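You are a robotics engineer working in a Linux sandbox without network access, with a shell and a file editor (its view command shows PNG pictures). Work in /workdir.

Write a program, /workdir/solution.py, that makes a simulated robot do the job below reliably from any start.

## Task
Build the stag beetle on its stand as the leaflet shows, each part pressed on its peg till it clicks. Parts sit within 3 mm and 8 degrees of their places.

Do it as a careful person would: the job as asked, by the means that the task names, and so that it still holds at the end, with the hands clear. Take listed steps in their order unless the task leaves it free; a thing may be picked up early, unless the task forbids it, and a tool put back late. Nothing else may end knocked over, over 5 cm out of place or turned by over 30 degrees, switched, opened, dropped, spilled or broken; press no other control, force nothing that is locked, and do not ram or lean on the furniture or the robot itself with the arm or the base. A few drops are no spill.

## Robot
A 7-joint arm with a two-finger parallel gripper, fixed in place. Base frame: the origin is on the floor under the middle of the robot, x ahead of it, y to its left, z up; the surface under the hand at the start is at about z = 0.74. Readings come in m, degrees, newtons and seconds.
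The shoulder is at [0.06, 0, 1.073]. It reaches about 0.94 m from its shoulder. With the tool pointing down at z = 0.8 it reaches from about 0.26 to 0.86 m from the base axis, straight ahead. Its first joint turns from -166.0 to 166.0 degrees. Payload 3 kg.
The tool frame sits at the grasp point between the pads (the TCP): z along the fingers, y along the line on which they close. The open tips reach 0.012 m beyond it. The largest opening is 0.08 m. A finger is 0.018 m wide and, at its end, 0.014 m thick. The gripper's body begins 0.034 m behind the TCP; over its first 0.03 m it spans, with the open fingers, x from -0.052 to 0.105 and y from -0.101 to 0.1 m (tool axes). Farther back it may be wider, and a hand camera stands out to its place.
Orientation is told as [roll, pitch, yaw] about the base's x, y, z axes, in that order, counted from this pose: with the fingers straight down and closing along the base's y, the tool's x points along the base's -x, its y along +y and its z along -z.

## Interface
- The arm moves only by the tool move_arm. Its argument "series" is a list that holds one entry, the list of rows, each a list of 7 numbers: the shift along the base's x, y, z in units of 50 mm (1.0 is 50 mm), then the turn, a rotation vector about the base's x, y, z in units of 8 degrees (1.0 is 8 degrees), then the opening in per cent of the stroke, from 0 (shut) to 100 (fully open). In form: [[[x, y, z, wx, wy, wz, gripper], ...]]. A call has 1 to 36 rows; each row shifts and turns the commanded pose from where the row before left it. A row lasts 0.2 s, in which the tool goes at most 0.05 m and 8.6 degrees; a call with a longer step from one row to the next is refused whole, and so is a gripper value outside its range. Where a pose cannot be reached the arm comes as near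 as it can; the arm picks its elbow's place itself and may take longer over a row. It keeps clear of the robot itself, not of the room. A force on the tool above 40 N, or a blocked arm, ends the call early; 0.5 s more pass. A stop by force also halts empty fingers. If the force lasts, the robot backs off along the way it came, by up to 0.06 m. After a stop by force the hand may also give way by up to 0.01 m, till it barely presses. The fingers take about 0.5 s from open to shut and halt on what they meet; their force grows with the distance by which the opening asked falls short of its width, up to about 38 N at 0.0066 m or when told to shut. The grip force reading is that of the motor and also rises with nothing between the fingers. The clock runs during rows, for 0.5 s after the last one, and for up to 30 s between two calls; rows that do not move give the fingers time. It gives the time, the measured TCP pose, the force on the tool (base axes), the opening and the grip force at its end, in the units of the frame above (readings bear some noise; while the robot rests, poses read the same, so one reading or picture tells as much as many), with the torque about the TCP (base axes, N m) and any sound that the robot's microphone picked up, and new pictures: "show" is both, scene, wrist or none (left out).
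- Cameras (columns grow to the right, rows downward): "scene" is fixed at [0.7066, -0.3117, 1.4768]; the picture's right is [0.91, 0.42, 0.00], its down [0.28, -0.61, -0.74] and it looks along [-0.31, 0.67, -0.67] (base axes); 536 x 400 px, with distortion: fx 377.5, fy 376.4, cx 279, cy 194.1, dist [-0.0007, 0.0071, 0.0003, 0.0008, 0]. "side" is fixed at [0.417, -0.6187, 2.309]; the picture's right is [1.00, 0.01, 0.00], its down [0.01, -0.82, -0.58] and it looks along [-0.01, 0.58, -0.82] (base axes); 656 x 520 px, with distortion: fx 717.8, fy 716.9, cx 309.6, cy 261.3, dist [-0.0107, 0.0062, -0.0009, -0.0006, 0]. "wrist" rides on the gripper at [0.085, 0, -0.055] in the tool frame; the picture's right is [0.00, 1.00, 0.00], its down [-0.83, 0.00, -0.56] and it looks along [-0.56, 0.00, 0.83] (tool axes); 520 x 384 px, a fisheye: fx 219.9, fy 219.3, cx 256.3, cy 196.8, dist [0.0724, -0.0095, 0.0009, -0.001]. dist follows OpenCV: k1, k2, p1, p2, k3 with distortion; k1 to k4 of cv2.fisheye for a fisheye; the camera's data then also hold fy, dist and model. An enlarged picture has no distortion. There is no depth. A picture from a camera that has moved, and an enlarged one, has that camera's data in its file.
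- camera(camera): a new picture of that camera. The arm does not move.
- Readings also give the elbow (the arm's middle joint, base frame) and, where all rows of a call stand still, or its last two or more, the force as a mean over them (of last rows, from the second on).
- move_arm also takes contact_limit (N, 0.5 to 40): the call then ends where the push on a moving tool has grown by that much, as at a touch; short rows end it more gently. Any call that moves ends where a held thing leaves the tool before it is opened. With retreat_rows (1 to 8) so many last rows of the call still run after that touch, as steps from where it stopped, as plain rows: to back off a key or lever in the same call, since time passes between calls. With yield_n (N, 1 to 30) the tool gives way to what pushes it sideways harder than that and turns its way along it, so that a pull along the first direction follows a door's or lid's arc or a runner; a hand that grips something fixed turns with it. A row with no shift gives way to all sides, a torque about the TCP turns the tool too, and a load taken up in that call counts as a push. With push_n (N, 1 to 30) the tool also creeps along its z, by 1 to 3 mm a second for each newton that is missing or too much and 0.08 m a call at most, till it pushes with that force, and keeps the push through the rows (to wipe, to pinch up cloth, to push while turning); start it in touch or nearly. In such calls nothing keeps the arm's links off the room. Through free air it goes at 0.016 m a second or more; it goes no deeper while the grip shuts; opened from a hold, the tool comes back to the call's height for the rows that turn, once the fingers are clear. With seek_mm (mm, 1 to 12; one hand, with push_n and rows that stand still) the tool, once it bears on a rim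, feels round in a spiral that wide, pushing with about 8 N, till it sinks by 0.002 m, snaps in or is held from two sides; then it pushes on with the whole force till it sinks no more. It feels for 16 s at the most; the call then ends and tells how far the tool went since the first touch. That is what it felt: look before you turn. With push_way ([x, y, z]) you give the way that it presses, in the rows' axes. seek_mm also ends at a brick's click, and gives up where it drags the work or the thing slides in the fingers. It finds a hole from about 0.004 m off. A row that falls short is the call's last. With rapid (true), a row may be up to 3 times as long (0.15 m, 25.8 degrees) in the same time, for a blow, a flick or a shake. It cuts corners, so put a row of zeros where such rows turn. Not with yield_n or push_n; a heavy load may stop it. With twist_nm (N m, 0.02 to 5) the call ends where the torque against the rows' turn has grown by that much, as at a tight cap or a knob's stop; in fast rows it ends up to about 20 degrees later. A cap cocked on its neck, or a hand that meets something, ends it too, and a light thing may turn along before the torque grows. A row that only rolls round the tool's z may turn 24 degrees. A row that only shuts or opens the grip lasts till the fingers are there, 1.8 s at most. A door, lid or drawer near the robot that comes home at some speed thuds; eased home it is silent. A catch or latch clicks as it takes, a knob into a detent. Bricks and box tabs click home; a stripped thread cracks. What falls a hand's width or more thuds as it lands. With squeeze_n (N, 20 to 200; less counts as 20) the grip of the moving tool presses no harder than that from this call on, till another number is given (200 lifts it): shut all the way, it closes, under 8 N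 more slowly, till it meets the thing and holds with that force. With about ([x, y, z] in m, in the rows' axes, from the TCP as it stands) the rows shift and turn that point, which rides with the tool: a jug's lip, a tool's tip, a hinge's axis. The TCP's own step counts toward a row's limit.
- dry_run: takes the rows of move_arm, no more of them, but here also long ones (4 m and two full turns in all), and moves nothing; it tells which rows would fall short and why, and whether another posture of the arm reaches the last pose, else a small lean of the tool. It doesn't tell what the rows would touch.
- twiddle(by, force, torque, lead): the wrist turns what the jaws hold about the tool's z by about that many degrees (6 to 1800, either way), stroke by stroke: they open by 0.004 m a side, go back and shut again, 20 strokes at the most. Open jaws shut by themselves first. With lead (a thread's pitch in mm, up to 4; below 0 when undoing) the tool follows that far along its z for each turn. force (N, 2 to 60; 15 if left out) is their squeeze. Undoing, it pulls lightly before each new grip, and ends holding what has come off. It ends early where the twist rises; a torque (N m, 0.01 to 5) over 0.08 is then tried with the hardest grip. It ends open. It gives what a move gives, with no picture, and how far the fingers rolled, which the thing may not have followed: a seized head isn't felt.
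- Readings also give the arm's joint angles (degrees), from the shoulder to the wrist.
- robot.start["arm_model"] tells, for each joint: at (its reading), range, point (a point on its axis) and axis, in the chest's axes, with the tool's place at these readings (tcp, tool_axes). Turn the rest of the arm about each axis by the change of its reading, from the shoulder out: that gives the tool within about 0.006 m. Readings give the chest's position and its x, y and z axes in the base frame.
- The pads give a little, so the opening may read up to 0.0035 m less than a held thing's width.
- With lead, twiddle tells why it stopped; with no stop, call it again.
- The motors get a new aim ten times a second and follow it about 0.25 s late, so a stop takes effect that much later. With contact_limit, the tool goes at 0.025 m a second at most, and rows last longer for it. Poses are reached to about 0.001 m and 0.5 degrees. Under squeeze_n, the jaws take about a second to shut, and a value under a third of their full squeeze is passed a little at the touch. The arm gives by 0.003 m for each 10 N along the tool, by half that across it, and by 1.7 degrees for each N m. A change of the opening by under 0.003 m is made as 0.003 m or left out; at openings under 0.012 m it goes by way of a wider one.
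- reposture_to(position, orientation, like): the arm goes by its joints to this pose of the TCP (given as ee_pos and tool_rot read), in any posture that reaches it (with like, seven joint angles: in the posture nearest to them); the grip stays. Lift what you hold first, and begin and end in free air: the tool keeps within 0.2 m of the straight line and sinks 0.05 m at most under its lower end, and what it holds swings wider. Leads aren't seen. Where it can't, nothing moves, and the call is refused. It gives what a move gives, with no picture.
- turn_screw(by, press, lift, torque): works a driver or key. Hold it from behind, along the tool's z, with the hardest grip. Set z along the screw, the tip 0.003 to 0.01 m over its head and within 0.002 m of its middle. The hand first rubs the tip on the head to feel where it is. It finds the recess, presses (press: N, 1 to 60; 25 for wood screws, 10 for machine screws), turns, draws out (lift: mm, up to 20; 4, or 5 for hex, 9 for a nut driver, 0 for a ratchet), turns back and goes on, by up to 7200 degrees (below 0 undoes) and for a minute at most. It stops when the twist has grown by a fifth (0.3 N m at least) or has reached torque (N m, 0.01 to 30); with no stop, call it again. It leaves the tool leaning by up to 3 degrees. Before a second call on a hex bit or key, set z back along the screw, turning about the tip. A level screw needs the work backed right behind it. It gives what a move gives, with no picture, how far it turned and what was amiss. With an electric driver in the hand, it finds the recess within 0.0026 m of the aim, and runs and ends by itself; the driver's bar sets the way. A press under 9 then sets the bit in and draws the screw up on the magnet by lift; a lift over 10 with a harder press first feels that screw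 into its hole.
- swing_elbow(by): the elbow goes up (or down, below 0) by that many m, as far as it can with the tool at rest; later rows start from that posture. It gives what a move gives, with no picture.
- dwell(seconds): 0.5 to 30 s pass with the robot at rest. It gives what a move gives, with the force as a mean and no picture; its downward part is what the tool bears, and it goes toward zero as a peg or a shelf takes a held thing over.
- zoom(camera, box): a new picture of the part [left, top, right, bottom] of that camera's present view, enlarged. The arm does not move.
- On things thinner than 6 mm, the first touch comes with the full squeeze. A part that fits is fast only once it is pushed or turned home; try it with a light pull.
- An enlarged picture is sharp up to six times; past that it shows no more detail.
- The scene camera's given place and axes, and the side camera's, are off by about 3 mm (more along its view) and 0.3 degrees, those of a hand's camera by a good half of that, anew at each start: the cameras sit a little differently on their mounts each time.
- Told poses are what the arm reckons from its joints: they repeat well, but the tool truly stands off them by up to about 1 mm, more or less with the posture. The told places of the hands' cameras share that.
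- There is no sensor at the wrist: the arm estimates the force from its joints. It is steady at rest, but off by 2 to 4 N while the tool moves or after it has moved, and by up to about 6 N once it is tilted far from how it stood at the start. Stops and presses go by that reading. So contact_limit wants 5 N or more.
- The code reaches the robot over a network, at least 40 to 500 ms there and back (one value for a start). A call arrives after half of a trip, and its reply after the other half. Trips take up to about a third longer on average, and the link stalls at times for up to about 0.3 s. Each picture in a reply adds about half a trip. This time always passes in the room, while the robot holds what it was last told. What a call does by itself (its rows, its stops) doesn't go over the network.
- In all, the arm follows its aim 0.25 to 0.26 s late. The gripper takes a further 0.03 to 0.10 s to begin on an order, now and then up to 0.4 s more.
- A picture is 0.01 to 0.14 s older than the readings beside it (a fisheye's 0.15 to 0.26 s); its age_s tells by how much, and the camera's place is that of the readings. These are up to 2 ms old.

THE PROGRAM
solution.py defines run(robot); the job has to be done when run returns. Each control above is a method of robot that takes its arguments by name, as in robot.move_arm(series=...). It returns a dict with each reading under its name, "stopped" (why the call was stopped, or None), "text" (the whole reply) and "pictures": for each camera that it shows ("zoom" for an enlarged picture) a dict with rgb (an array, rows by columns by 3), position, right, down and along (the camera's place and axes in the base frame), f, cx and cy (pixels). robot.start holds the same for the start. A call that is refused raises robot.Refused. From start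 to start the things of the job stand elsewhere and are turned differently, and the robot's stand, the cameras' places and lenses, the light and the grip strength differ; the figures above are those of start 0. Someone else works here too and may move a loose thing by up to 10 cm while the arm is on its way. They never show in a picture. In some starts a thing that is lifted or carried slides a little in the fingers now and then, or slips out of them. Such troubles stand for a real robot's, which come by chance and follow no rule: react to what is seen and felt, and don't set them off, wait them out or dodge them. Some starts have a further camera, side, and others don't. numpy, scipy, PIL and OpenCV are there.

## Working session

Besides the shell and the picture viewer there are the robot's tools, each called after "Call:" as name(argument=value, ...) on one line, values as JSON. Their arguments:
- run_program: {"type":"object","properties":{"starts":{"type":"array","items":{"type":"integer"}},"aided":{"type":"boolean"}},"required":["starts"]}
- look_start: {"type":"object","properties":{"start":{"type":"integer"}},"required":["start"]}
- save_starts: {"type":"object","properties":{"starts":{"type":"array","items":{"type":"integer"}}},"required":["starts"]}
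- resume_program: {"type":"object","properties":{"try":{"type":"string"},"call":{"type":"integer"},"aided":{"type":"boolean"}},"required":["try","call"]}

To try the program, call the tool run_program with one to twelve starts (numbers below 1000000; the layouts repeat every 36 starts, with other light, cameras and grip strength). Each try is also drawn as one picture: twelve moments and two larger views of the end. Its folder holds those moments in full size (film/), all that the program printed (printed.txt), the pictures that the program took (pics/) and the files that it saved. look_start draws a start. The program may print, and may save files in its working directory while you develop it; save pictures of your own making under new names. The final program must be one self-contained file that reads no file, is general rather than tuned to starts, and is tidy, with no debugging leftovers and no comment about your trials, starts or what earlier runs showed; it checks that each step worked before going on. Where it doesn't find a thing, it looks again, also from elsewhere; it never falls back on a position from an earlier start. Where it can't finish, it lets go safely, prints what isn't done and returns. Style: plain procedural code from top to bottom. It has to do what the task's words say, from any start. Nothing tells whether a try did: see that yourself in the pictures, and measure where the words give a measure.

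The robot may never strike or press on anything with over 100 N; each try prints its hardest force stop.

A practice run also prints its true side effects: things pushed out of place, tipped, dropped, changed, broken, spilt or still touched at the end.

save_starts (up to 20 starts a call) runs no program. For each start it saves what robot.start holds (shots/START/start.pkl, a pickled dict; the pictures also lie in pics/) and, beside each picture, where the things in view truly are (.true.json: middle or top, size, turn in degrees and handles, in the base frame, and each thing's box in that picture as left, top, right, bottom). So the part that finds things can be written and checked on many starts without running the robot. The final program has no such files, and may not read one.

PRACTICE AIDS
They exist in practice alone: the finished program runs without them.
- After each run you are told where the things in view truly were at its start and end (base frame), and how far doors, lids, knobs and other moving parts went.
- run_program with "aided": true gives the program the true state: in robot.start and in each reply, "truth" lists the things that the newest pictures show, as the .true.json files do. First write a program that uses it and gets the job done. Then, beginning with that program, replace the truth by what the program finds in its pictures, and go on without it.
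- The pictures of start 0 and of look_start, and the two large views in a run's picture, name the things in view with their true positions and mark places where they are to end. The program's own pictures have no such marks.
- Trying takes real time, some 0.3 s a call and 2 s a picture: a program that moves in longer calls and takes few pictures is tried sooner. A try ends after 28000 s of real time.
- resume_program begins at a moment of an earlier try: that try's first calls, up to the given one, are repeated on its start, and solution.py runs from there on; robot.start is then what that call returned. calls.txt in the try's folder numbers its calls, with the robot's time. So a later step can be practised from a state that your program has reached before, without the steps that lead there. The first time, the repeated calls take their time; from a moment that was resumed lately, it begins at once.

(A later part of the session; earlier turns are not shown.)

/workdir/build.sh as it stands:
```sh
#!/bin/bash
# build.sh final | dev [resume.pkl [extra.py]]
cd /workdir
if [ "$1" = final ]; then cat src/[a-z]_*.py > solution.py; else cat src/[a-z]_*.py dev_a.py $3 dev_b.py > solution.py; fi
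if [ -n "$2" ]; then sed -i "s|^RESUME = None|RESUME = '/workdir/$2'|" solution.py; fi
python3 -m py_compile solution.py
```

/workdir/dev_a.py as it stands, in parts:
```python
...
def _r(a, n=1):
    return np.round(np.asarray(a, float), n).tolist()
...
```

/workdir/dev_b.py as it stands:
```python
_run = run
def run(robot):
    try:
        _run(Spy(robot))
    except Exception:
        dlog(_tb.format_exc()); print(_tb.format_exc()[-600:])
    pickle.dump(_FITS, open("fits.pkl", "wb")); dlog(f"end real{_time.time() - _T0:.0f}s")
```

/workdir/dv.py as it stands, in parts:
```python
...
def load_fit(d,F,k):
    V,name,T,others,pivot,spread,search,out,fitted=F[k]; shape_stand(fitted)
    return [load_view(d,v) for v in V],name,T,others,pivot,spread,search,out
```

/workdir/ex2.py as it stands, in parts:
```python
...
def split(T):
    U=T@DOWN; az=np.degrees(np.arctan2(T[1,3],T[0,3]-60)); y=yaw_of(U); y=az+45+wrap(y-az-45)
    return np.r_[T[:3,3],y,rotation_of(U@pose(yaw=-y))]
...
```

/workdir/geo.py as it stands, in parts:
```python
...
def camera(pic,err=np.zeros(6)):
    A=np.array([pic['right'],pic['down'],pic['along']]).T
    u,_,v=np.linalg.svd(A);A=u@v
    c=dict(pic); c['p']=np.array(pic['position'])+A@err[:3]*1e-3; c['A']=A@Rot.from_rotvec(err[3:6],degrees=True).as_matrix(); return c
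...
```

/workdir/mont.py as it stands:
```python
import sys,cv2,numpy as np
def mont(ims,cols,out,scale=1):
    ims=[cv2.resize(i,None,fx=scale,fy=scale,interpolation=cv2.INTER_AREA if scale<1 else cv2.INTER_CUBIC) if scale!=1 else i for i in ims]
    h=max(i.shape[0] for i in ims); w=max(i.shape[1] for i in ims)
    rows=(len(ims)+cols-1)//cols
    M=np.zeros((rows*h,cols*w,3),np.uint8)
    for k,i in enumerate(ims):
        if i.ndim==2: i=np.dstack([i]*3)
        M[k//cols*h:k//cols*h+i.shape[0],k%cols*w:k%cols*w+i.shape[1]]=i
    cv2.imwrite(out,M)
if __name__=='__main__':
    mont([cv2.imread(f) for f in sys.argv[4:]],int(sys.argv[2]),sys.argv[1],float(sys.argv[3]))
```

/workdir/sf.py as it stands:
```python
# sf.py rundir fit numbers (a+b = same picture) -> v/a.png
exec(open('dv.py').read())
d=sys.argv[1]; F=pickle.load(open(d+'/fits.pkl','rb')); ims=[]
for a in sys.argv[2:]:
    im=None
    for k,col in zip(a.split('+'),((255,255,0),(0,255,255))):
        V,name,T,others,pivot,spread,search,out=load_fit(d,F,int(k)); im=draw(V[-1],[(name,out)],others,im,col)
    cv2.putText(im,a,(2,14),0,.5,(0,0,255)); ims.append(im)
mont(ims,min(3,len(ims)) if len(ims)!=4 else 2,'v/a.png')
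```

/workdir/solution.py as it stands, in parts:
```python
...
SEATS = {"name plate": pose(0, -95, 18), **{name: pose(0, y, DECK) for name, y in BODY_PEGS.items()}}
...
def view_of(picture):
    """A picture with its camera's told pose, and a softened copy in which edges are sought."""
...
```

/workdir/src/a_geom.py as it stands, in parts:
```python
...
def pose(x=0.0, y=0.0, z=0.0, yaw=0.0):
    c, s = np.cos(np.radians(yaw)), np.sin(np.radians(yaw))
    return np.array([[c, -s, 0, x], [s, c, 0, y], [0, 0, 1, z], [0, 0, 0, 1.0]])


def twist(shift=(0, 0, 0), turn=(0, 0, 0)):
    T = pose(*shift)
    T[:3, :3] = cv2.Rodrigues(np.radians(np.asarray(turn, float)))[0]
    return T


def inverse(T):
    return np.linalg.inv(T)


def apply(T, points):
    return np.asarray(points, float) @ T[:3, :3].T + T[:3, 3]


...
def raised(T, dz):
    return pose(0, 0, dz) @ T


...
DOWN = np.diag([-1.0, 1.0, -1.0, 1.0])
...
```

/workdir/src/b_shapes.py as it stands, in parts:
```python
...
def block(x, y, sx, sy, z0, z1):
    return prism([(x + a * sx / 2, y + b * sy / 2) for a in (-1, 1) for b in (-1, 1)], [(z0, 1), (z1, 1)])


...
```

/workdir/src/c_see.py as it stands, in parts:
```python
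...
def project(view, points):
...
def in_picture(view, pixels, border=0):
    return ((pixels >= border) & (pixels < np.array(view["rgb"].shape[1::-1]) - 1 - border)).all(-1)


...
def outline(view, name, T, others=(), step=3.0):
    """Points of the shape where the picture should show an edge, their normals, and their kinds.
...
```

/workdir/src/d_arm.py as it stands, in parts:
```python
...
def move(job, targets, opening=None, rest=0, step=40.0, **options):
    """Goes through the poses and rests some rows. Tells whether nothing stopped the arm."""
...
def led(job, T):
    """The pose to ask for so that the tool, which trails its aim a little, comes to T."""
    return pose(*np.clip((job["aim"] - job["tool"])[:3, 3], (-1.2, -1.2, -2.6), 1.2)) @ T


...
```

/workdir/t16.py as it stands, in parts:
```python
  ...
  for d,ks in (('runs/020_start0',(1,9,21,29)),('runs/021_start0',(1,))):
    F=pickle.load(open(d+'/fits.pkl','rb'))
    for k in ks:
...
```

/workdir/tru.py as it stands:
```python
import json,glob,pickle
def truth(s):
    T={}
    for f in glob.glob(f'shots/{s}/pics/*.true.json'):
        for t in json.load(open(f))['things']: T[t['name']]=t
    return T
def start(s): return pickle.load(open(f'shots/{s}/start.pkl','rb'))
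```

```bash
cd /workdir && python3 sf.py runs/024_start0 73+74 75+76 79+80 68 && ls runs/024_start0 | head -30
```

```text
calls.txt
film
film.png
fits.pkl
job183.pkl
job210.pkl
job236.pkl
job261.pkl
job288.pkl
job309.pkl
job329.pkl
job336.pkl
job346.pkl
job383.pkl
job389.pkl
job426.pkl
job463.pkl
job469.pkl
job506.pkl
job512.pkl
pics
printed.txt
solution.py
trace.txt
```

View /workdir/v/a.png

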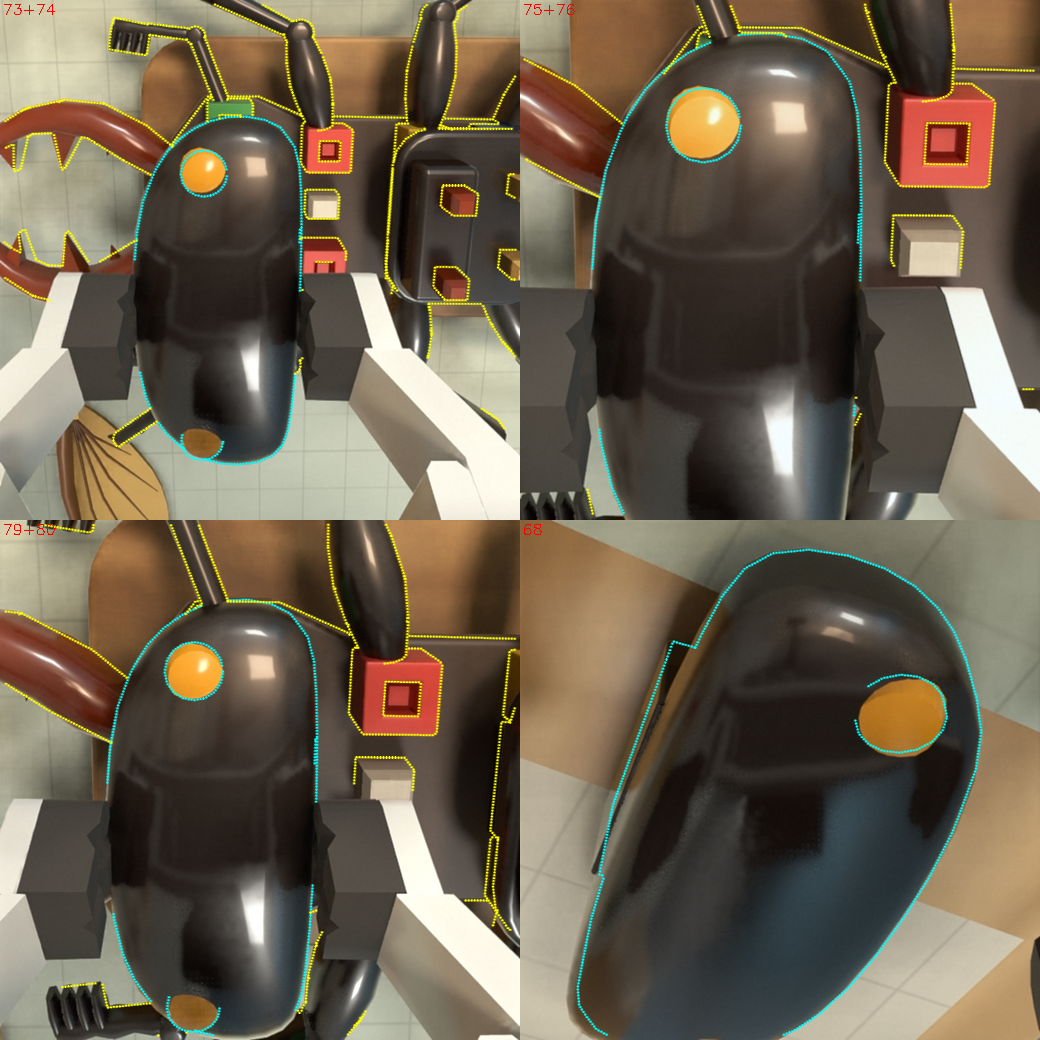

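```bash
cd /workdir && python3 tr.py runs/024_start0 295 328 | cut -c1-170; python3 tr.py runs/024_start0 376 550 | grep -v "travel\|rise\|close_in\|levels" | grep -A1 "r31\|r3[0-9]" | cut -c1-170
```

```text
#295  rise<pick_up r1 t540 p[84.0,626.3,794.9] F[1.0,-1.0,-1.0] w54.7 [beetle thorax (85,627,789,-55,0)]
#296  travel<lower_onto_peg r13 t544 p[376.7,426.1,847.0] F[2.0,-1.0,1.0] w54.7 q[34,19,18,131,-12,30,18] [beetle thorax (378,427,841,-46,0)]
    sight True rel[-2.8,0.5,46.3][-0.0,-0.3,0.1] grip[0.9,0.1,-0.2][-0.1,0.1,0.1]
#298  lower_onto_peg<set_in_place r3 c8 t546 p[377.8,425.5,814.7] F[2.0,0.0,0.0] w54.7 [beetle thorax (379,426,809,-46,0)]
    sight True rel[-1.2,0.7,14.0][-0.0,-0.3,0.0] grip[1.4,-0.5,-0.2][-0.1,0.1,0.2]
    levels 740.82 740.55 stand 740.57 740.42
#300  wiggle_down<lower_onto_peg r4 c6 t549 p[378.1,424.3,810.9] F[2.0,1.0,0.0] w54.7 [beetle thorax (379,425,805,-46,0)]
#301  wiggle_down<lower_onto_peg r3 c6 t550 p[378.2,424.4,810.0] F[2.0,1.0,-0.0] w54.7
#302  wiggle_down<lower_onto_peg r31 c12 t557 p[379.1,424.4,803.1] F[2.0,-3.0,0.0] w54.7 [beetle thorax (380,425,798,-46,0)]
    sight True rel[0.3,1.3,2.4][-0.0,-0.3,0.0] grip[0.8,-0.3,-0.2][-0.1,0.1,0.0]
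#304  press<set_in_place r7 c30 t560 p[379.0,424.9,802.2] F[-1.0,-7.0,16.0] w54.7
#305  press<set_in_place r4 c30 t561 p[378.9,424.9,802.1] F[-0.0,-7.0,19.0] w54.7 [beetle thorax (380,426,796,-46,0)]
#306  press<set_in_place r4 c30 t563 p[379.0,424.4,801.0] F[-1.0,-9.0,24.0] w54.7 HEARD snap
#307  press<set_in_place r2 t564 p[379.0,424.6,801.0] F[2.0,-8.0,0.0] w54.7
#308  rise<set_in_place r1 t565 p[379.0,424.7,801.0] F[2.0,-3.0,1.0] w59.8
#309  rise<set_in_place r1 t566 p[378.5,426.3,833.1] F[1.0,-2.0,-0.0] w59.8
== abdomen real317s lost[] call309
  take_hold: abdomen (0, 3, 270) lean0 cost0 at[345.0, -71.0, 11.0]
#310  travel<close_in r13 t570 p[596.5,142.3,813.5] F[1.0,-1.0,-0.0] w57.0 q[5,26,8,125,-8,28,-12]
#312  close_in<take_hold r3 c8 t573 p[596.5,141.2,774.9] F[-1.0,-1.0,0.0] w57.0
#314  take_hold<pick_up r7 c8 t576 p[596.6,140.5,758.1] F[2.0,-1.0,0.0] w57.0
#315  take_hold<pick_up r1 t577 p[596.6,140.4,758.2] F[1.0,-1.0,1.0] w46.4
#316  rise<pick_up r1 t578 p[595.9,139.7,787.8] F[1.0,-2.0,0.0] w46.4 [beetle abdomen (601,143,781,124,0)]
#317  travel<lower_onto_peg r30 t585 p[347.0,391.8,839.6] F[2.0,-2.0,-1.0] w46.4 q[-4,26,53,137,-41,32,-141] [beetle abdomen (342,388,833,-46,0)]
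    sight True rel[1.1,0.5,45.8][-0.0,0.0,-0.3] grip[1.2,-0.7,0.4][-0.1,-0.2,0.2]
#319  lower_onto_peg<set_in_place r3 c8 t588 p[346.4,393.4,806.8] F[2.0,-0.0,0.0] w46.4 [beetle abdomen (341,389,800,-46,0)]
    sight True rel[-0.2,1.4,13.0][-0.1,-0.0,0.1] grip[1.6,-0.3,0.4][-0.1,-0.2,0.2]
    levels 740.97 740.58 stand 740.81 740.45
#321  wiggle_down<lower_onto_peg r4 c6 t590 p[345.9,392.0,804.4] F[1.0,0.0,0.0] w46.4 [beetle abdomen (341,388,797,-46,0)]
#322  wiggle_down<lower_onto_peg r3 c6 t591 p[345.9,392.1,803.4] F[2.0,-0.0,0.0] w46.4
#323  wiggle_down<lower_onto_peg r31 c12 t598 p[345.3,392.1,795.8] F[1.0,0.0,1.0] w46.4 [beetle abdomen (340,388,789,-46,1)]
    sight True rel[0.1,-1.0,2.0][-0.1,0.0,-0.1] grip[1.7,-0.2,0.4][-0.1,-0.2,0.4]
#325  press<set_in_place r6 c30 t601 p[344.9,392.0,794.7] F[-2.0,-3.0,14.0] w46.4
#326  press<set_in_place r4 c30 t602 p[345.0,391.9,794.0] F[-2.0,-5.0,18.0] w46.4 HEARD snap [beetle abdomen (340,388,787,-46,0)]
#327  press<set_in_place r2 t603 p[345.0,391.9,794.0] F[-2.0,-2.0,2.0] w46.4
#328  rise<set_in_place r1 t605 p[345.8,392.4,793.9] F[0.0,0.0,1.0] w51.5
#376  wiggle_down<lower_onto_peg r32 c12 t712 p[434.7,480.6,810.8] F[2.0,-5.0,11.0] w33.3 STOP stopped in row 31: the force on the tool changed by as much as was ask [bee
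    sight True rel[0.6,0.4,5.8][0.1,0.1,0.0] grip[1.2,-0.7,0.6][-0.0,0.3,0.3]
--
#403  wiggle_down<lower_onto_peg r32 c12 t772 p[434.8,480.5,811.6] F[3.0,-1.0,9.0] w33.3 [beetle head (435,480,794,-46,0)]
    sight True rel[0.3,0.6,6.4][-0.2,-0.2,0.1] grip[0.5,-1.0,0.5][0.3,-0.1,-0.2]
--
#411  wiggle_down<lower_onto_peg r32 c12 t789 p[434.7,480.2,812.0] F[2.0,-3.0,10.0] w33.3 [beetle head (435,479,794,-47,0)]
    sight True rel[0.2,0.4,6.7][0.3,-0.1,-0.4] grip[0.5,-0.7,0.5][0.3,0.2,-0.1]
--
#419  wiggle_down<lower_onto_peg r32 c12 t805 p[434.9,480.0,810.6] F[2.0,-4.0,12.0] w33.3 [beetle head (436,479,793,-47,0)]
    sight True rel[0.5,0.5,5.4][0.1,-0.3,-0.3] grip[0.6,-1.0,0.5][0.2,0.6,-0.0]
--
#440  wiggle_down<lower_onto_peg r31 c12 t848 p[434.9,480.8,811.3] F[0.0,-2.0,5.0] w33.3 STOP stopped in row 29: the force on the tool changed by as much as was ask [beet
    sight True rel[-0.1,0.8,6.9][0.1,-0.1,-0.1] grip[0.8,-0.9,-0.4][0.1,0.0,0.3]
--
#448  wiggle_down<lower_onto_peg r32 c12 t863 p[434.9,480.5,810.5] F[2.0,-2.0,11.0] w33.3 [beetle head (435,479,794,-47,0)]
    sight True rel[0.4,0.5,6.3][-0.1,-0.3,-0.1] grip[1.1,-0.7,-0.4][0.1,0.5,0.3]
--
#456  wiggle_down<lower_onto_peg r31 c12 t879 p[434.8,480.7,810.6] F[2.0,-2.0,11.0] w33.3 [beetle head (435,479,794,-46,0)]
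    sight True rel[-0.0,0.4,6.4][-0.1,-0.1,0.2] grip[1.1,-0.7,-0.4][0.1,0.0,0.3]
--
#483  wiggle_down<lower_onto_peg r32 c12 t931 p[436.1,480.5,810.0] F[-2.0,-2.0,7.0] w33.6 STOP stopped in row 29: the force on the tool changed by as much as was ask [bee
    sight True rel[0.4,0.8,6.9][-0.4,-0.0,0.2] grip[0.9,-0.8,-1.6][0.1,-0.1,0.1]
--
#491  wiggle_down<lower_onto_peg r31 c12 t947 p[435.8,479.9,810.3] F[1.0,-1.0,6.0] w33.6 STOP stopped in row 29: the force on the tool changed by as much as was ask [beet
    sight True rel[-0.0,0.8,6.8][0.2,0.1,-0.0] grip[0.1,-0.9,-1.6][0.1,1.5,0.8]
--
#499  wiggle_down<lower_onto_peg r32 c12 t963 p[435.4,480.3,809.4] F[3.0,-1.0,11.0] w33.6 [beetle head (435,479,794,-46,1)]
    sight True rel[-0.6,0.3,5.9][-0.1,-0.4,0.0] grip[0.1,-0.5,-1.6][0.1,1.6,1.0]
--
#526  wiggle_down<lower_onto_peg r31 c12 t1024 p[434.8,480.8,810.7] F[1.0,-2.0,13.0] w33.3 STOP stopped in row 30: the force on the tool changed by as much as was ask [be
    sight True rel[-0.1,0.6,7.0][0.1,-0.0,-0.0] grip[1.4,-0.9,-0.9][0.2,0.1,0.6]
--
#534  wiggle_down<lower_onto_peg r32 c12 t1040 p[434.7,480.7,809.8] F[1.0,-1.0,10.0] w33.3 [beetle head (435,479,794,-47,0)]
    sight True rel[0.2,0.5,6.1][0.1,-0.2,0.0] grip[1.4,-0.8,-0.9][0.2,0.3,0.5]
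--
#542  wiggle_down<lower_onto_peg r31 c12 t1056 p[435.4,480.3,809.2] F[1.0,-5.0,13.0] w33.3 STOP stopped in row 30: the force on the tool changed by as much as was ask [be
    sight True rel[0.6,0.5,5.4][0.2,0.1,0.0] grip[1.4,-0.6,-0.9][0.2,1.0,0.6]
```

```bash
cd /workdir && ls start0/pics shots | head -50; python3 - <<'E'
import json,glob
f=sorted(glob.glob('/workdir/shots/0/pics/*scene.true.json')+glob.glob('/workdir/shots/0/*scene*.true.json'))
print(f)
if f:
    T=json.load(open(f[0]))
    T=T if isinstance(T,list) else T.get('things',T)
    for t in T:
        if any(k in t['name'] for k in('head','thorax','abd','shield','stand','plate')): print(t)
E
```

```text
shots:
0
1
10
11
12
13
14
15
16
17
18
19
2
20
21
22
23
24
25
26
27
28
29
3
30
31
32
33
34
35
4
5
6
7
8
9

start0/pics:
000_scene.json
000_scene.png
000_side.json
000_side.png
000_wrist.json
000_wrist.png
['/workdir/shots/0/pics/000_scene.true.json']
{'name': 'beetle stand', 'centre': [0.375, 0.421, 0.762], 'size': [0.11, 0.225, 0.045], 'yaw': -46.0, 'tilt': 0, 'foot_top_z': [0.74, 0.785], 'box': [238, 174, 321, 218]}
{'name': 'beetle abdomen', 'centre': [0.602, 0.143, 0.751], 'size': [0.048, 0.059, 0.022], 'yaw': 125.0, 'tilt': 0, 'foot_top_z': [0.74, 0.762], 'box': [308, 290, 336, 312]}
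{'name': 'beetle thorax', 'centre': [0.085, 0.627, 0.759], 'size': [0.056, 0.048, 0.039], 'yaw': -55.0, 'tilt': 0, 'foot_top_z': [0.74, 0.779], 'box': [221, 127, 235, 141]}
{'name': 'neck shield', 'centre': [0.778, 0.36, 0.754], 'size': [0.061, 0.031, 0.027], 'yaw': -4.0, 'tilt': 0, 'foot_top_z': [0.74, 0.767], 'box': [408, 247, 435, 265]}
{'name': 'beetle head', 'centre': [0.011, 0.684, 0.752], 'size': [0.078, 0.036, 0.024], 'yaw': 142.0, 'tilt': 0, 'foot_top_z': [0.74, 0.764], 'box': [212, 116, 225, 129]}
{'name': 'name plate', 'centre': [0.732, 0.197, 0.747], 'size': [0.064, 0.018, 0.015], 'yaw': 129.0, 'tilt': 0, 'foot_top_z': [0.74, 0.755], 'box': [376, 290, 398, 320]}
```

```bash
cd /workdir && cat > ex8.py <<'E'

def wiggle_down(job, target, top, bottom):
    S = job["poses"]["stand"][:3, :3]
    for dy in (0, 1.5, 3, -1.5, -3):
        row = []
        for dx in (0, 1.5, -1.5):
            t = pose(*S @ (dx, dy, 0)) @ target
            move(job, [raised(job["aim"], 6), raised(t, top + 3)], step=3, rest=2)
            for h in (top + 2.5, top + 1.5):
                move(job, [led(job, raised(t, h))], step=2, rest=2)
            move(job, [led(job, raised(t, 2.5))], step=1, rest=2, contact_limit=8)
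            D = inverse(target) @ job["tool"]; d = S.T @ (job["tool"] - target)[:3, 3]
            row.append((_r(d), _r(job["force"], 0)))
        print(dy, row)
    move(job, [raised(job["aim"], 60)])
    cam = job["robot"].start["pictures"].get("scene")
    c = np.array([706.6, -311.7, 1476.8]); a = np.array([-0.31, 0.67, -0.67]); a /= np.linalg.norm(a)
    move(job, [raised(job["aim"], 150)])
    for roll in (0, 90, 180, 270):
        z = -a; x = np.cross(z, (0, 0, 1.0)); x /= np.linalg.norm(x); T = np.eye(4); T[:3, :3] = np.c_[x, np.cross(z, x), z]; T[:3, 3] = c + a * 260
        T = T @ pose(yaw=roll) @ twist(turn=(0, 0, 0))
        try:
            r = job["robot"].reposture_to(position=(T[:3, 3] / 1000).tolist(), orientation=Rotation.from_matrix((T @ DOWN)[:3, :3]).as_euler("xyz", degrees=True).tolist())
            r = job["robot"].zoom(camera="scene", box=[200, 120, 360, 280]); break
        except job["robot"].Refused as e:
            print(e)
    raise RuntimeError("done")
E
./build.sh dev runs/024_start0/job346.pkl ex8.py
```

```text
(no output)
```

Call:
resume_program(try="024_start0", call=346, aided=true)

```text
start 0: the program ran to its end; ended at 789 s after 81 calls; force stops 0; side effects: beetle head is still touched; picture: runs/025_start0/film.png
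truly, at the start (base frame, m): beetle stand middle [0.375, 0.421, 0.762], turned -46.0 degrees; beetle abdomen middle [0.602, 0.143, 0.751], turned 125.0 degrees; beetle thorax middle [0.085, 0.627, 0.759], turned -55.0 degrees; neck shield middle [0.778, 0.36, 0.754], turned -4.0 degrees; beetle head middle [0.011, 0.684, 0.752], turned 142.0 degrees; name plate middle [0.732, 0.197, 0.747], turned 129.0 degrees; left front leg middle [0.315, 0.544, 0.746], turned -37.0 degrees; left middle leg middle [0.189, 0.582, 0.746], turned -51.0 degrees; left hind leg middle [0.222, 0.47, 0.746], turned -75.0 degrees; left jaw middle [0.253, 0.714, 0.746], turned -138.0 degrees; left feeler middle [0.23, 0.649, 0.746], turned -45.0 degrees; left wing middle [0.362, 0.624, 0.745], turned -44.0 degrees; left wing case middle [0.137, 0.769, 0.748], turned -148.0 degrees; right front leg middle [0.516, 0.374, 0.746], turned -54.0 degrees; right middle leg middle [0.528, 0.213, 0.746], turned -36.0 degrees; right hind leg middle [0.445, 0.249, 0.746], turned -6.0 degrees
truly, at the end (base frame, m): beetle stand middle [0.375, 0.421, 0.762], turned -46.0 degrees; beetle abdomen middle [0.34, 0.388, 0.787], turned -46.0 degrees; neck shield middle [0.778, 0.36, 0.754], turned -4.0 degrees; beetle head middle [0.634, -0.145, 1.312], turned 31.0 degrees; name plate middle [0.732, 0.197, 0.747], turned 129.0 degrees; left middle leg middle [0.327, 0.465, 0.782], turned -46.0 degrees; left hind leg middle [0.302, 0.422, 0.782], turned -46.0 degrees; right front leg middle [0.471, 0.44, 0.782], turned -46.0 degrees; right middle leg middle [0.417, 0.371, 0.782], turned -46.0 degrees; right hind leg middle [0.373, 0.348, 0.782], turned -46.0 degrees; right jaw middle [0.479, 0.494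, 0.782], turned -46.0 degrees; right feeler middle [0.473, 0.458, 0.782], turned -47.0 degrees; right wing middle [0.589, 0.422, 0.745], turned -45.0 degrees; right wing case middle [0.702, 0.296, 0.748], turned 136.0 degrees
0 [([-0.6, 0.3, 6.2], [1.0, -2.0, 8.0]), ([0.6, 0.4, 6.4], [1.0, -1.0, 6.0]), ([-1.5, 0.7, 7.3], [2.0, -2.0, 6.0])]
1.5 [([0.5, 1.7, 7.5], [2.0, -2.0, 1.0]), ([1.6, 2.2, 7.8], [2.0, -1.0, 2.0]), ([-1.7, 2.0, 7.6], [0.0, -1.0, 1.0])]
3 [([-0.3, 3.0, 8.2], [2.0, -2.0, 2.0]), ([1.5, 2.8, 10.5], [2.0, -1.0, 2.0]), ([-1.1, 3.0, 10.7], [1.0, -2.0, 0.0])]
-1.5 [([0.5, 0.0, 7.0], [1.0, -1.0, 3.0]), ([1.2, -0.5, 7.2], [3.0, -1.0, 2.0]), ([-1.0, -0.6, 6.1], [4.0, -2.0, 6.0])]
-3 [([-0.3, -2.7, 8.0], [2.0, -1.0, -0.0]), ([1.3, -2.9, 8.1], [-0.0, -0.0, -0.0]), ([-1.9, -1.9, 8.0], [2.0, -2.0, 0.0])]
^^^^
  File "solution.py", line 1696, in wrapped
    out = f(*a, **k)
  File "solution.py", line 1580, in set_in_place
    if not lower_onto_peg(job, name):
           ~~~~~~~~~~~~~~^^^^^^^^^^^
  File "solution.py", line 1696, in wrapped
    out = f(*a, **k)
  File "solution.py", line 1539, in lower_onto_peg
    wiggle_down(job, seated_tool(job, name), top, max(top - 5.5, LET_GO.get(kind_of(name), 0)))
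    ~~~~~~~~~~~^^^^^^^^^^^^^^^^^^^^^^^^^^^^^^^^^^^^^^^^^^^^^^^^^^^^^^^^^^^^^^^^^^^^^^^^^^^^^^^^
  File "solution.py", line 1758, in wiggle_down
    raise RuntimeError("done")
RuntimeError: done
```

```bash
cd /workdir && ls runs/025_start0/pics | tail -3 && cp $(ls runs/025_start0/pics/*zoom.png | tail -1) v/a.png; tail -5 runs/025_start0/trace.txt | cut -c1-200
```

```text
410_zoom.png
477_zoom.json
477_zoom.png
  File "solution.py", line 1758, in wiggle_down
    raise RuntimeError("done")
RuntimeError: done

end real430s
```

View /workdir/v/a.png

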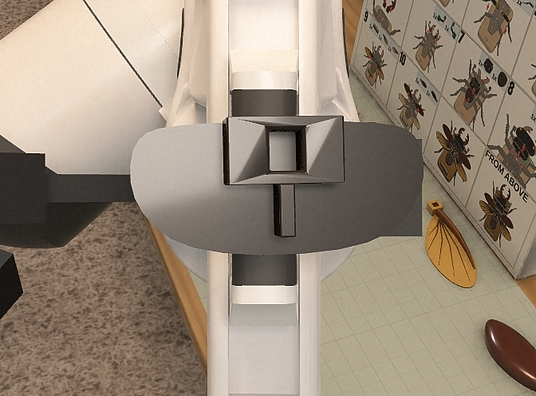

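```bash
cd /workdir && grep -n "fit[0-9]* stand" runs/024_start0/trace.txt | awk '{print $2}' | tr '\n' ' '; grep "^==" runs/024_start0/trace.txt | head -7; cat > t18.py <<'E'
exec(open('dv.py').read())
d='runs/024_start0'; F=pickle.load(open(d+'/fits.pkl','rb')); ims=[]
for k,f in enumerate(F[:66]):
    if f[1]!='stand' or len(f[0])>1: continue
    V,name,T,others,pivot,spread,search,out=load_fit(d,F,k); v=V[-1]
    P=apply(out,block(0,76,40,36,36,44)); px=project(v,P)
    if not in_picture(v,project(v,apply(out,[(0,76,40)])),40).all(): continue
    c=project(v,apply(out,[(0,76,40)]))[0]; h=max(np.ptp(px,axis=0))/2; s=130/h
    M=np.array([[s,0,130-s*c[0]],[0,s,130-s*c[1]]]); im=cv2.warpAffine(np.ascontiguousarray(v['rgb'][:,:,::-1]),M,(260,260),flags=cv2.INTER_CUBIC)
    Q,N,_=outline(v,'stand',out,v['fingers'],9)
    for p in project(v,apply(out,Q))*s+M[:,2]: cv2.circle(im,(int(p[0]*16),int(p[1]*16)),10,(255,255,0),-1,cv2.LINE_AA,4)
    cv2.putText(im,str(k),(2,12),0,.42,(0,0,255)); ims.append(im)
mont(ims[:12],4,'v/a.png')
E
python3 t18.py
```

```text
fit4 fit6 fit7 fit8 fit10 fit15 fit17 fit18 fit19 fit21 fit26 fit28 fit29 fit30 fit32 fit37 fit39 fit40 fit41 fit43 fit48 fit50 fit51 fit52 fit54 fit59 fit61 fit62 fit63 fit65 fit74 fit76 fit77 fit78 fit80 fit82 fit84 fit85 fit86 fit88 fit90 fit92 fit93 fit94 fit96 fit102 fit104 fit105 fit106 fit108 fit110 fit112 fit113 fit114 fit116 fit118 fit120 fit121 fit122 fit124 fit129 fit131 fit132 fit133 fit135 fit137 fit139 fit140 fit141 fit143 fit145 fit147 fit148 fit149 fit151 fit157 fit159 fit160 fit161 fit163 fit165 fit167 fit168 fit169 fit171 fit173 fit175 fit176 fit177 fit179 fit185 fit187 fit188 fit189 fit191 fit193 fit195 fit196 fit197 fit199 fit201 fit203 fit204 fit205 fit207 == left jaw real82s lost[] call183
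== right jaw real131s lost[] call210
== left feeler real180s lost[] call236
== right feeler real229s lost[] call261
== thorax real276s lost[] call288
== abdomen real317s lost[] call309
== head real360s lost[] call329
```

View /workdir/v/a.png

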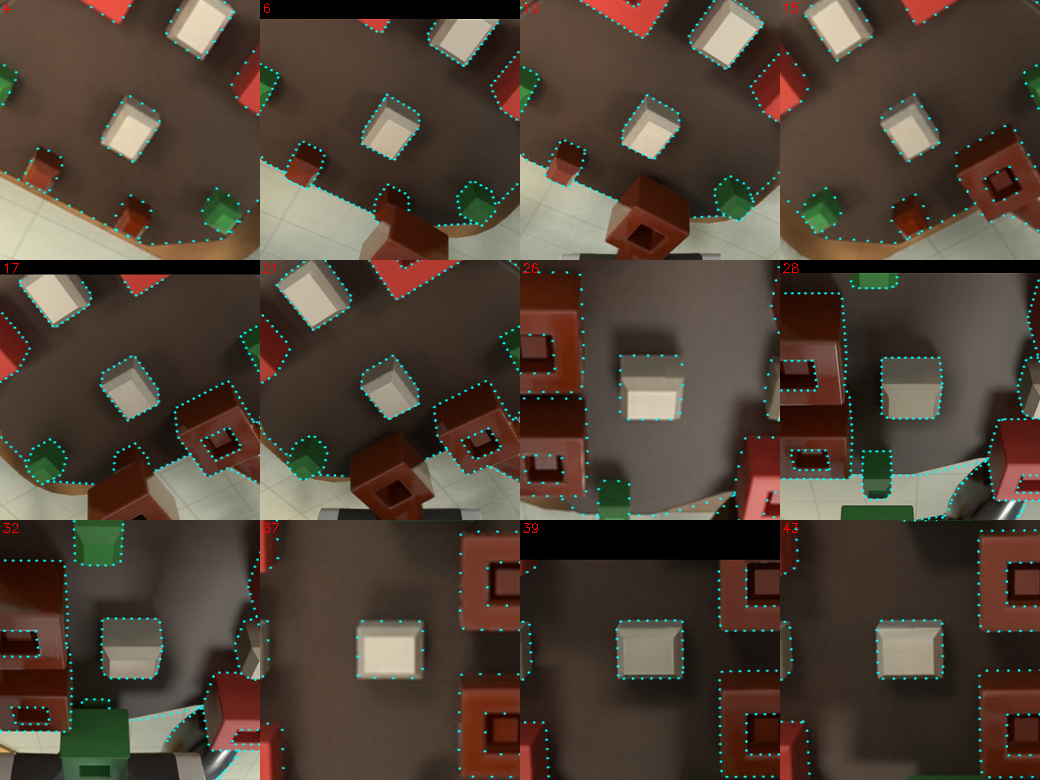

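```bash
cd /workdir && python3 tr.py runs/024_start0 | head -8 | cut -c1-400; python3 tr.py runs/024_start0 200 288 | grep "feeler (\|jaw (\|HEARD" | cut -c1-220; python3 sf.py runs/024_start0 48 59 
```

```text
left jaw #183: take(h122 l0 c0) z0.37/0.05 rel[0.2,0.1,3.9] p2.4 s.65/.85 snap27.0
right jaw #210: take(h58 l0 c0) z1.27/0.35 rel[-0.0,-0.3,3.1] p1.4 s.64/.86 snap22.0
left feeler #236: take(h180 l-16 c8) z9.7/0.2 rel[-0.2,0.1,4.2] p-0.8 s.84/.81 snap19.0
right feeler #261: take(h0 l24 c13) z0.7/0.5 rel[-0.0,-0.3,4.2] p-0.7 s.89/.85 snap20.0
thorax #288: take(h90 l0 c0) z0.82/0.57 rel[0.3,1.3,2.4] p0.1 s.76/.90 snap24.0
abdomen #309: take(h270 l0 c0) z0.97/0.81 rel[0.1,-1.0,2.0] p-0.2 s.68/.93 snap18.0
head #329: take(h180 l24 c12) look HOLD FAILED
#200  rise<set_in_place r1 t372 p[440.5,512.4,792.6] F[1.0,-3.0,-1.0] w16.0 [left jaw (452,521,780,-46,6)]
#204  press<press_with_fingertips r12 c30 t379 p[431.8,491.9,800.4] F[-1.0,-5.0,12.0] w0.0 [left jaw (452,522,783,-46,0)]
#208  press<press_with_fingertips r4 c30 t384 p[431.7,491.7,799.3] F[-2.0,-6.0,27.0] w0.0 HEARD snap
  take_hold: right jaw (9.8, 19.4, 58) lean0 cost0 at[238.0, 24.0, 6.0]
#216  take_hold<pick_up r1 t398 p[587.4,273.8,756.3] F[-0.0,-1.0,3.0] w12.2 [right jaw (595,287,747,-35,6)]
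#217  rise<pick_up r1 t398 p[587.0,273.6,783.1] F[1.0,-1.0,1.0] w12.2 [right jaw (594,286,773,-35,7)]
#218  travel<lower_onto_peg r14 t402 p[467.9,482.7,838.4] F[2.0,-2.0,0.0] w12.2 q[50,32,0,108,0,38,37] [right jaw (477,494,829,-45,7)]
#220  lower_onto_peg<set_in_place r3 c8 t405 p[467.2,482.5,806.7] F[2.0,-3.0,0.0] w12.2 [right jaw (477,494,797,-46,7)]
#222  wiggle_down<lower_onto_peg r4 c6 t407 p[468.8,481.6,802.8] F[2.0,-3.0,-0.0] w12.2 [right jaw (479,493,793,-46,7)]
#224  wiggle_down<lower_onto_peg r32 c12 t416 p[469.0,482.0,794.4] F[2.0,-3.0,-0.0] w11.8 [right jaw (479,493,784,-46,6)]
#226  set_in_place<work_on r4 c6 t418 p[469.1,481.9,792.6] F[1.0,-3.0,3.0] w11.8 [right jaw (479,493,782,-46,6)]
#231  press<press_with_fingertips r12 c30 t426 p[447.3,475.3,800.4] F[-3.0,-4.0,12.0] w0.0 [right jaw (479,493,783,-46,0)]
#234  press<press_with_fingertips r4 c30 t430 p[447.2,475.1,799.3] F[-2.0,-3.0,22.0] w0.0 HEARD snap
  take_hold: left feeler (-0.3, 0, 180) lean-16 cost8 at[-276.0, 23.0, 6.0]
#243  rise<pick_up r1 t446 p[229.0,628.3,791.1] F[2.0,-1.0,-1.0] w12.8 [left feeler (230,649,775,-45,0)]
#244  travel<lower_onto_peg r10 t449 p[413.1,496.1,844.0] F[2.0,-3.0,0.0] w12.8 q[11,37,40,115,-13,34,-77] [left feeler (415,517,828,-46,0)]
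#246  lower_onto_peg<set_in_place r3 c8 t452 p[413.2,495.9,811.9] F[2.0,-2.0,-1.0] w12.8 [left feeler (415,517,796,-46,0)]
#248  wiggle_down<lower_onto_peg r4 c6 t454 p[413.9,495.2,809.4] F[2.0,-2.0,0.0] w12.8 [left feeler (416,516,794,-46,0)]
#250  wiggle_down<lower_onto_peg r31 c12 t462 p[414.8,495.3,802.0] F[2.0,-2.0,-2.0] w12.8 [left feeler (416,516,786,-46,0)]
#253  rise<set_in_place r1 t465 p[414.7,495.0,800.8] F[2.0,-2.0,-2.0] w17.9 [left feeler (416,516,781,-46,6)]
#257  press<press_with_fingertips r12 c30 t472 p[414.2,496.5,800.5] F[0.0,-6.0,11.0] w0.0 [left feeler (416,516,782,-46,1)]
#259  press<press_with_fingertips r4 c30 t475 p[414.3,496.1,799.4] F[-1.0,-6.0,19.0] w0.0 HEARD snap
  take_hold: right feeler (0.3, 0, 0) lean24 cost13 at[421.0, -97.0, 6.0]
#268  rise<pick_up r1 t489 p[644.9,89.5,793.0] F[1.0,-1.0,0.0] w12.5 [right feeler (637,72,776,-167,0)]
#269  travel<lower_onto_peg r36 t497 p[453.9,455.8,844.0] F[2.0,-0.0,-1.0] w12.5 q[29,30,16,114,25,39,69] [right feeler (473,459,827,-46,0)]
#274  wiggle_down<lower_onto_peg r3 c6 t503 p[453.5,454.5,810.0] F[2.0,-2.0,0.0] w12.5 [right feeler (472,457,793,-47,1)]
#276  wiggle_down<lower_onto_peg r31 c12 t512 p[453.1,454.7,802.2] F[1.0,-1.0,0.0] w12.5 [right feeler (472,457,785,-47,1)]
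#286  press<press_with_fingertips r4 c30 t526 p[452.6,457.4,799.4] F[-1.0,-4.0,20.0] w0.0 HEARD snap
```

View /workdir/v/a.png

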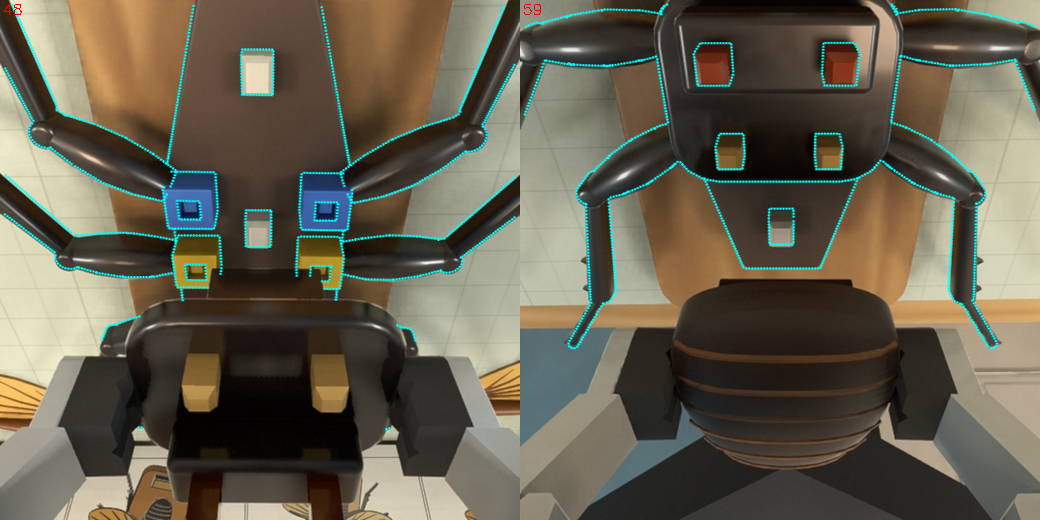

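```bash
cd /workdir && cat > ex8.py <<'E'

_wd = wiggle_down
def wiggle_down(job, target, top, bottom):
    S = job["poses"]["stand"][:3, :3]; seat = job["poses"]["stand"] @ SEATS["head"]
    def rep(tag):
        r = job["robot"].dwell(seconds=0.5)
        print(tag, _r(S.T @ (job["tool"] - target)[:3, 3]), _r(S.T @ job["force"], 0), _r(S.T @ np.array(r["torque"]), 2), job["clicked"])
    for h in (top + 2.5, top + 1.5):
        move(job, [led(job, raised(target, h))], step=2, rest=2)
    rep("free")
    aim = led(job, target)
    move(job, [raised(aim, 3.5)], step=1, rest=2); rep("down")
    for ax in (2, 0, 1):
        for a in (1.5, 3, -1.5, -3, 0):
            P = seat @ pose(z=7)
            move(job, [P @ twist(turn=np.eye(3)[ax] * a) @ inverse(P) @ raised(aim, 3.5)], rest=3); rep(f"ax{ax} {a}")
    for z in (0, -3, -6):
        move(job, [raised(aim, z)], step=1, rest=2, contact_limit=30); rep(f"z{z}")
    for cam in ("scene", "side"):
        v = view_of(job["robot"].camera(camera=cam)["pictures"][cam]); c = project(v, seat[:3, 3])
        job["robot"].zoom(camera=cam, box=[int(c[0] - 35), int(c[1] - 35), int(c[0] + 35), int(c[1] + 35)])
    raise RuntimeError("done")
E
./build.sh dev runs/024_start0/job346.pkl ex8.py; sed -i 's|print(_tb.format_exc()\[-600:\])|print(_tb.format_exc()[-200:])|' dev_b.py solution.py
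```

```text
(no output)
```

Call:
resume_program(try="024_start0", call=346, aided=true)

```text
start 0: the program ran to its end; ended at 740 s after 62 calls; force stops 0; side effects: beetle head is still touched; picture: runs/026_start0/film.png
truly, at the start (base frame, m): beetle stand middle [0.375, 0.421, 0.762], turned -46.0 degrees; beetle abdomen middle [0.602, 0.143, 0.751], turned 125.0 degrees; beetle thorax middle [0.085, 0.627, 0.759], turned -55.0 degrees; neck shield middle [0.778, 0.36, 0.754], turned -4.0 degrees; beetle head middle [0.011, 0.684, 0.752], turned 142.0 degrees; name plate middle [0.732, 0.197, 0.747], turned 129.0 degrees; left front leg middle [0.315, 0.544, 0.746], turned -37.0 degrees; left middle leg middle [0.189, 0.582, 0.746], turned -51.0 degrees; left hind leg middle [0.222, 0.47, 0.746], turned -75.0 degrees; left jaw middle [0.253, 0.714, 0.746], turned -138.0 degrees; left feeler middle [0.23, 0.649, 0.746], turned -45.0 degrees; left wing middle [0.362, 0.624, 0.745], turned -44.0 degrees; left wing case middle [0.137, 0.769, 0.748], turned -148.0 degrees; right front leg middle [0.516, 0.374, 0.746], turned -54.0 degrees; right middle leg middle [0.528, 0.213, 0.746], turned -36.0 degrees; right hind leg middle [0.445, 0.249, 0.746], turned -6.0 degrees
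truly, at the end (base frame, m): beetle stand middle [0.375, 0.421, 0.762], turned -46.0 degrees; beetle abdomen middle [0.34, 0.388, 0.787], turned -46.0 degrees; beetle thorax middle [0.381, 0.426, 0.796], turned -46.0 degrees; neck shield middle [0.778, 0.36, 0.754], turned -4.0 degrees; beetle head middle [0.436, 0.479, 0.788], turned -45.0 degrees; name plate middle [0.732, 0.197, 0.747], turned 129.0 degrees; left front leg middle [0.398, 0.516, 0.782], turned -46.0 degrees; left middle leg middle [0.327, 0.465, 0.782], turned -46.0 degrees; left hind leg middle [0.302, 0.422, 0.782], turned -46.0 degrees; left jaw middle [0.452, 0.523, 0.782], turned -46.0 degrees; left feeler middle [0.417, 0.517, 0.782], turned -46.0 degrees; left wing middle [0.362, 0.624, 0.745], turned -44.0 degrees; left wing case middle [0.137, 0.769, 0.748], turned -148.0 degrees; right front leg middle [0.471, 0.44, 0.782], turned -46.0 degrees; right middle leg middle [0.417, 0.371, 0.782], turned -46.0 degrees; right hind leg middle [0.373, 0.348, 0.782], turned -46.0 degrees
free [-0.4, 0.6, 9.3] [2.0, -0.0, -0.0] [-0.1, 0.43, 0.06] False
down [-0.3, 1.1, 6.5] [3.0, -2.0, 7.0] [-0.41, 0.36, 0.08] False
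ax2 1.5 [-1.0, 0.7, 6.8] [2.0, -1.0, 8.0] [-0.37, 0.28, 0.01] False
ax2 3 [-1.3, 0.4, 6.8] [3.0, -0.0, 6.0] [-0.33, 0.34, 0.12] False
ax2 -1.5 [-0.3, 0.7, 6.8] [2.0, 1.0, 6.0] [-0.27, 0.04, 0.02] False
ax2 -3 [-0.1, 1.0, 6.5] [1.0, 1.0, 6.0] [-0.29, -0.03, -0.02] False
ax2 0 [-0.6, 0.7, 6.6] [1.0, 1.0, 6.0] [-0.19, 0.08, -0.04] False
ax0 1.5 [-0.6, 0.1, 6.8] [1.0, 1.0, 6.0] [-0.36, 0.15, -0.15] False
ax0 3 [-0.5, -0.8, 6.9] [2.0, 1.0, 7.0] [-0.34, 0.33, -0.15] False
ax0 -1.5 [-0.6, 1.3, 6.3] [3.0, -1.0, 6.0] [-0.29, 0.34, 0.08] False
ax0 -3 [-0.7, 2.1, 6.1] [2.0, 0.0, 7.0] [-0.35, 0.29, 0.04] False
ax0 0 [-0.7, 1.0, 6.5] [2.0, -1.0, 7.0] [-0.31, 0.07, 0.0] False
ax1 1.5 [0.1, 0.6, 6.3] [2.0, -2.0, 8.0] [-0.48, 0.13, 0.03] False
ax1 3 [0.8, 0.7, 6.3] [2.0, -3.0, 8.0] [-0.36, 0.13, 0.06] False
ax1 -1.5 [-1.4, 0.8, 6.2] [1.0, -2.0, 7.0] [-0.47, 0.08, 0.01] False
ax1 -3 [-2.1, 0.8, 6.1] [1.0, -2.0, 7.0] [-0.57, 0.02, 0.03] False
ax1 0 [-0.4, 0.7, 6.4] [1.0, 0.0, 7.0] [-0.35, 0.02, 0.09] False
z0 [-0.4, 0.7, 6.0] [2.0, -4.0, 13.0] [-0.6, 0.08, 0.11] False
z-3 [-0.4, 0.5, 4.1] [2.0, -5.0, 17.0] [-0.36, 0.23, 0.15] False
z-6 [-0.4, 0.2, 0.4] [3.0, -6.0, 16.0] [-0.08, 0.16, 0.07] False
 0)))
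    ~~~~~~~~~~~^^^^^^^^^^^^^^^^^^^^^^^^^^^^^^^^^^^^^^^^^^^^^^^^^^^^^^^^^^^^^^^^^^^^^^^^^^^^^^^^
  File "solution.py", line 1753, in wiggle_down
    raise RuntimeError("done")
RuntimeError: done
```

```bash
cd /workdir && tail -32 runs/026_start0/trace.txt | grep "^#" | cut -c1-200; python3 - <<'E'
import glob,cv2,os
from mont import mont
f=sorted(glob.glob('runs/026_start0/pics/*_zoom.png'),key=lambda f:int(os.path.basename(f).split('_')[0]))[-2:]
mont([cv2.resize(cv2.imread(x),(520,520)) for x in f],2,'v/a.png')
E
```

```text
#404 dwell rep<wiggle_down t739 p[433.6,481.2,803.9] F[-2.0,-6.0,16.0] w33.3
#405 camera wiggle_down<lower_onto_peg
#406 zoom wiggle_down<lower_onto_peg
#407 camera wiggle_down<lower_onto_peg
#408 zoom wiggle_down<lower_onto_peg
```

View /workdir/v/a.png

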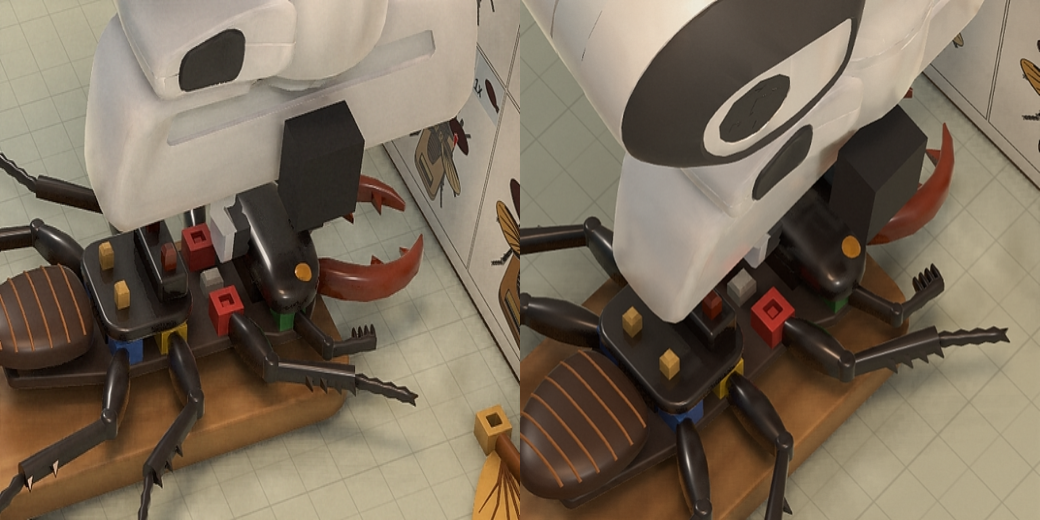

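```bash
cd /workdir && grep -c HEARD runs/026_start0/trace.txt; python3 tr.py runs/026_start0 397 404 | grep "^#" | cut -c1-200; cat > ex8.py <<'E'

def wiggle_down(job, target, top, bottom):
    S = job["poses"]["stand"][:3, :3]; seat = job["poses"]["stand"] @ SEATS["head"]
    def rep(tag):
        print(tag, _r(S.T @ (job["tool"] - target)[:3, 3]), _r(S.T @ job["force"], 0), job["clicked"])
    for h in (top + 2.5, top + 1.5):
        move(job, [led(job, raised(target, h))], step=2, rest=2)
    rep("free")
    aim = led(job, target)
    for z in (3.5, 1.5, 0, -1.5, -3, -4.5, -6, -7.5, -9, -10.5, -12, -13.5):
        move(job, [raised(aim, z)], step=1, rest=3, contact_limit=30); rep(f"z{z}")
    for z in (-6, 0, 2, 4, 6, 8):
        move(job, [raised(aim, z)], step=1, rest=3); rep(f"z{z}")
    raise RuntimeError("done")
E
./build.sh dev runs/024_start0/job346.pkl ex8.py
```

```text
1
#397  wiggle_down<lower_onto_peg r4 t729 p[434.0,481.6,809.9] F[1.0,-1.0,7.0] w33.3 [beetle head (436,480,794,-45,0)]
#398 dwell rep<wiggle_down t730 p[434.0,481.6,809.9] F[1.0,-1.0,7.0] w33.3
#399  wiggle_down<lower_onto_peg r6 c30 t732 p[434.0,481.6,809.5] F[-2.0,-5.0,13.0] w33.3
#400 dwell rep<wiggle_down t733 p[433.8,481.4,808.6] F[-1.0,-5.0,13.0] w33.3
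#401  wiggle_down<lower_onto_peg r5 c30 t735 p[433.9,481.4,807.6] F[-2.0,-5.0,17.0] w33.3 [beetle head (436,479,792,-45,0)]
#402 dwell rep<wiggle_down t736 p[433.6,481.2,804.0] F[-1.0,-4.0,12.0] w33.3 HEARD snap [beetle head (435,479,788,-45,0)]
#403  wiggle_down<lower_onto_peg r5 c30 t738 p[433.6,481.2,803.9] F[-2.0,-6.0,16.0] w33.3
#404 dwell rep<wiggle_down t739 p[433.6,481.2,803.9] F[-2.0,-6.0,16.0] w33.3
```

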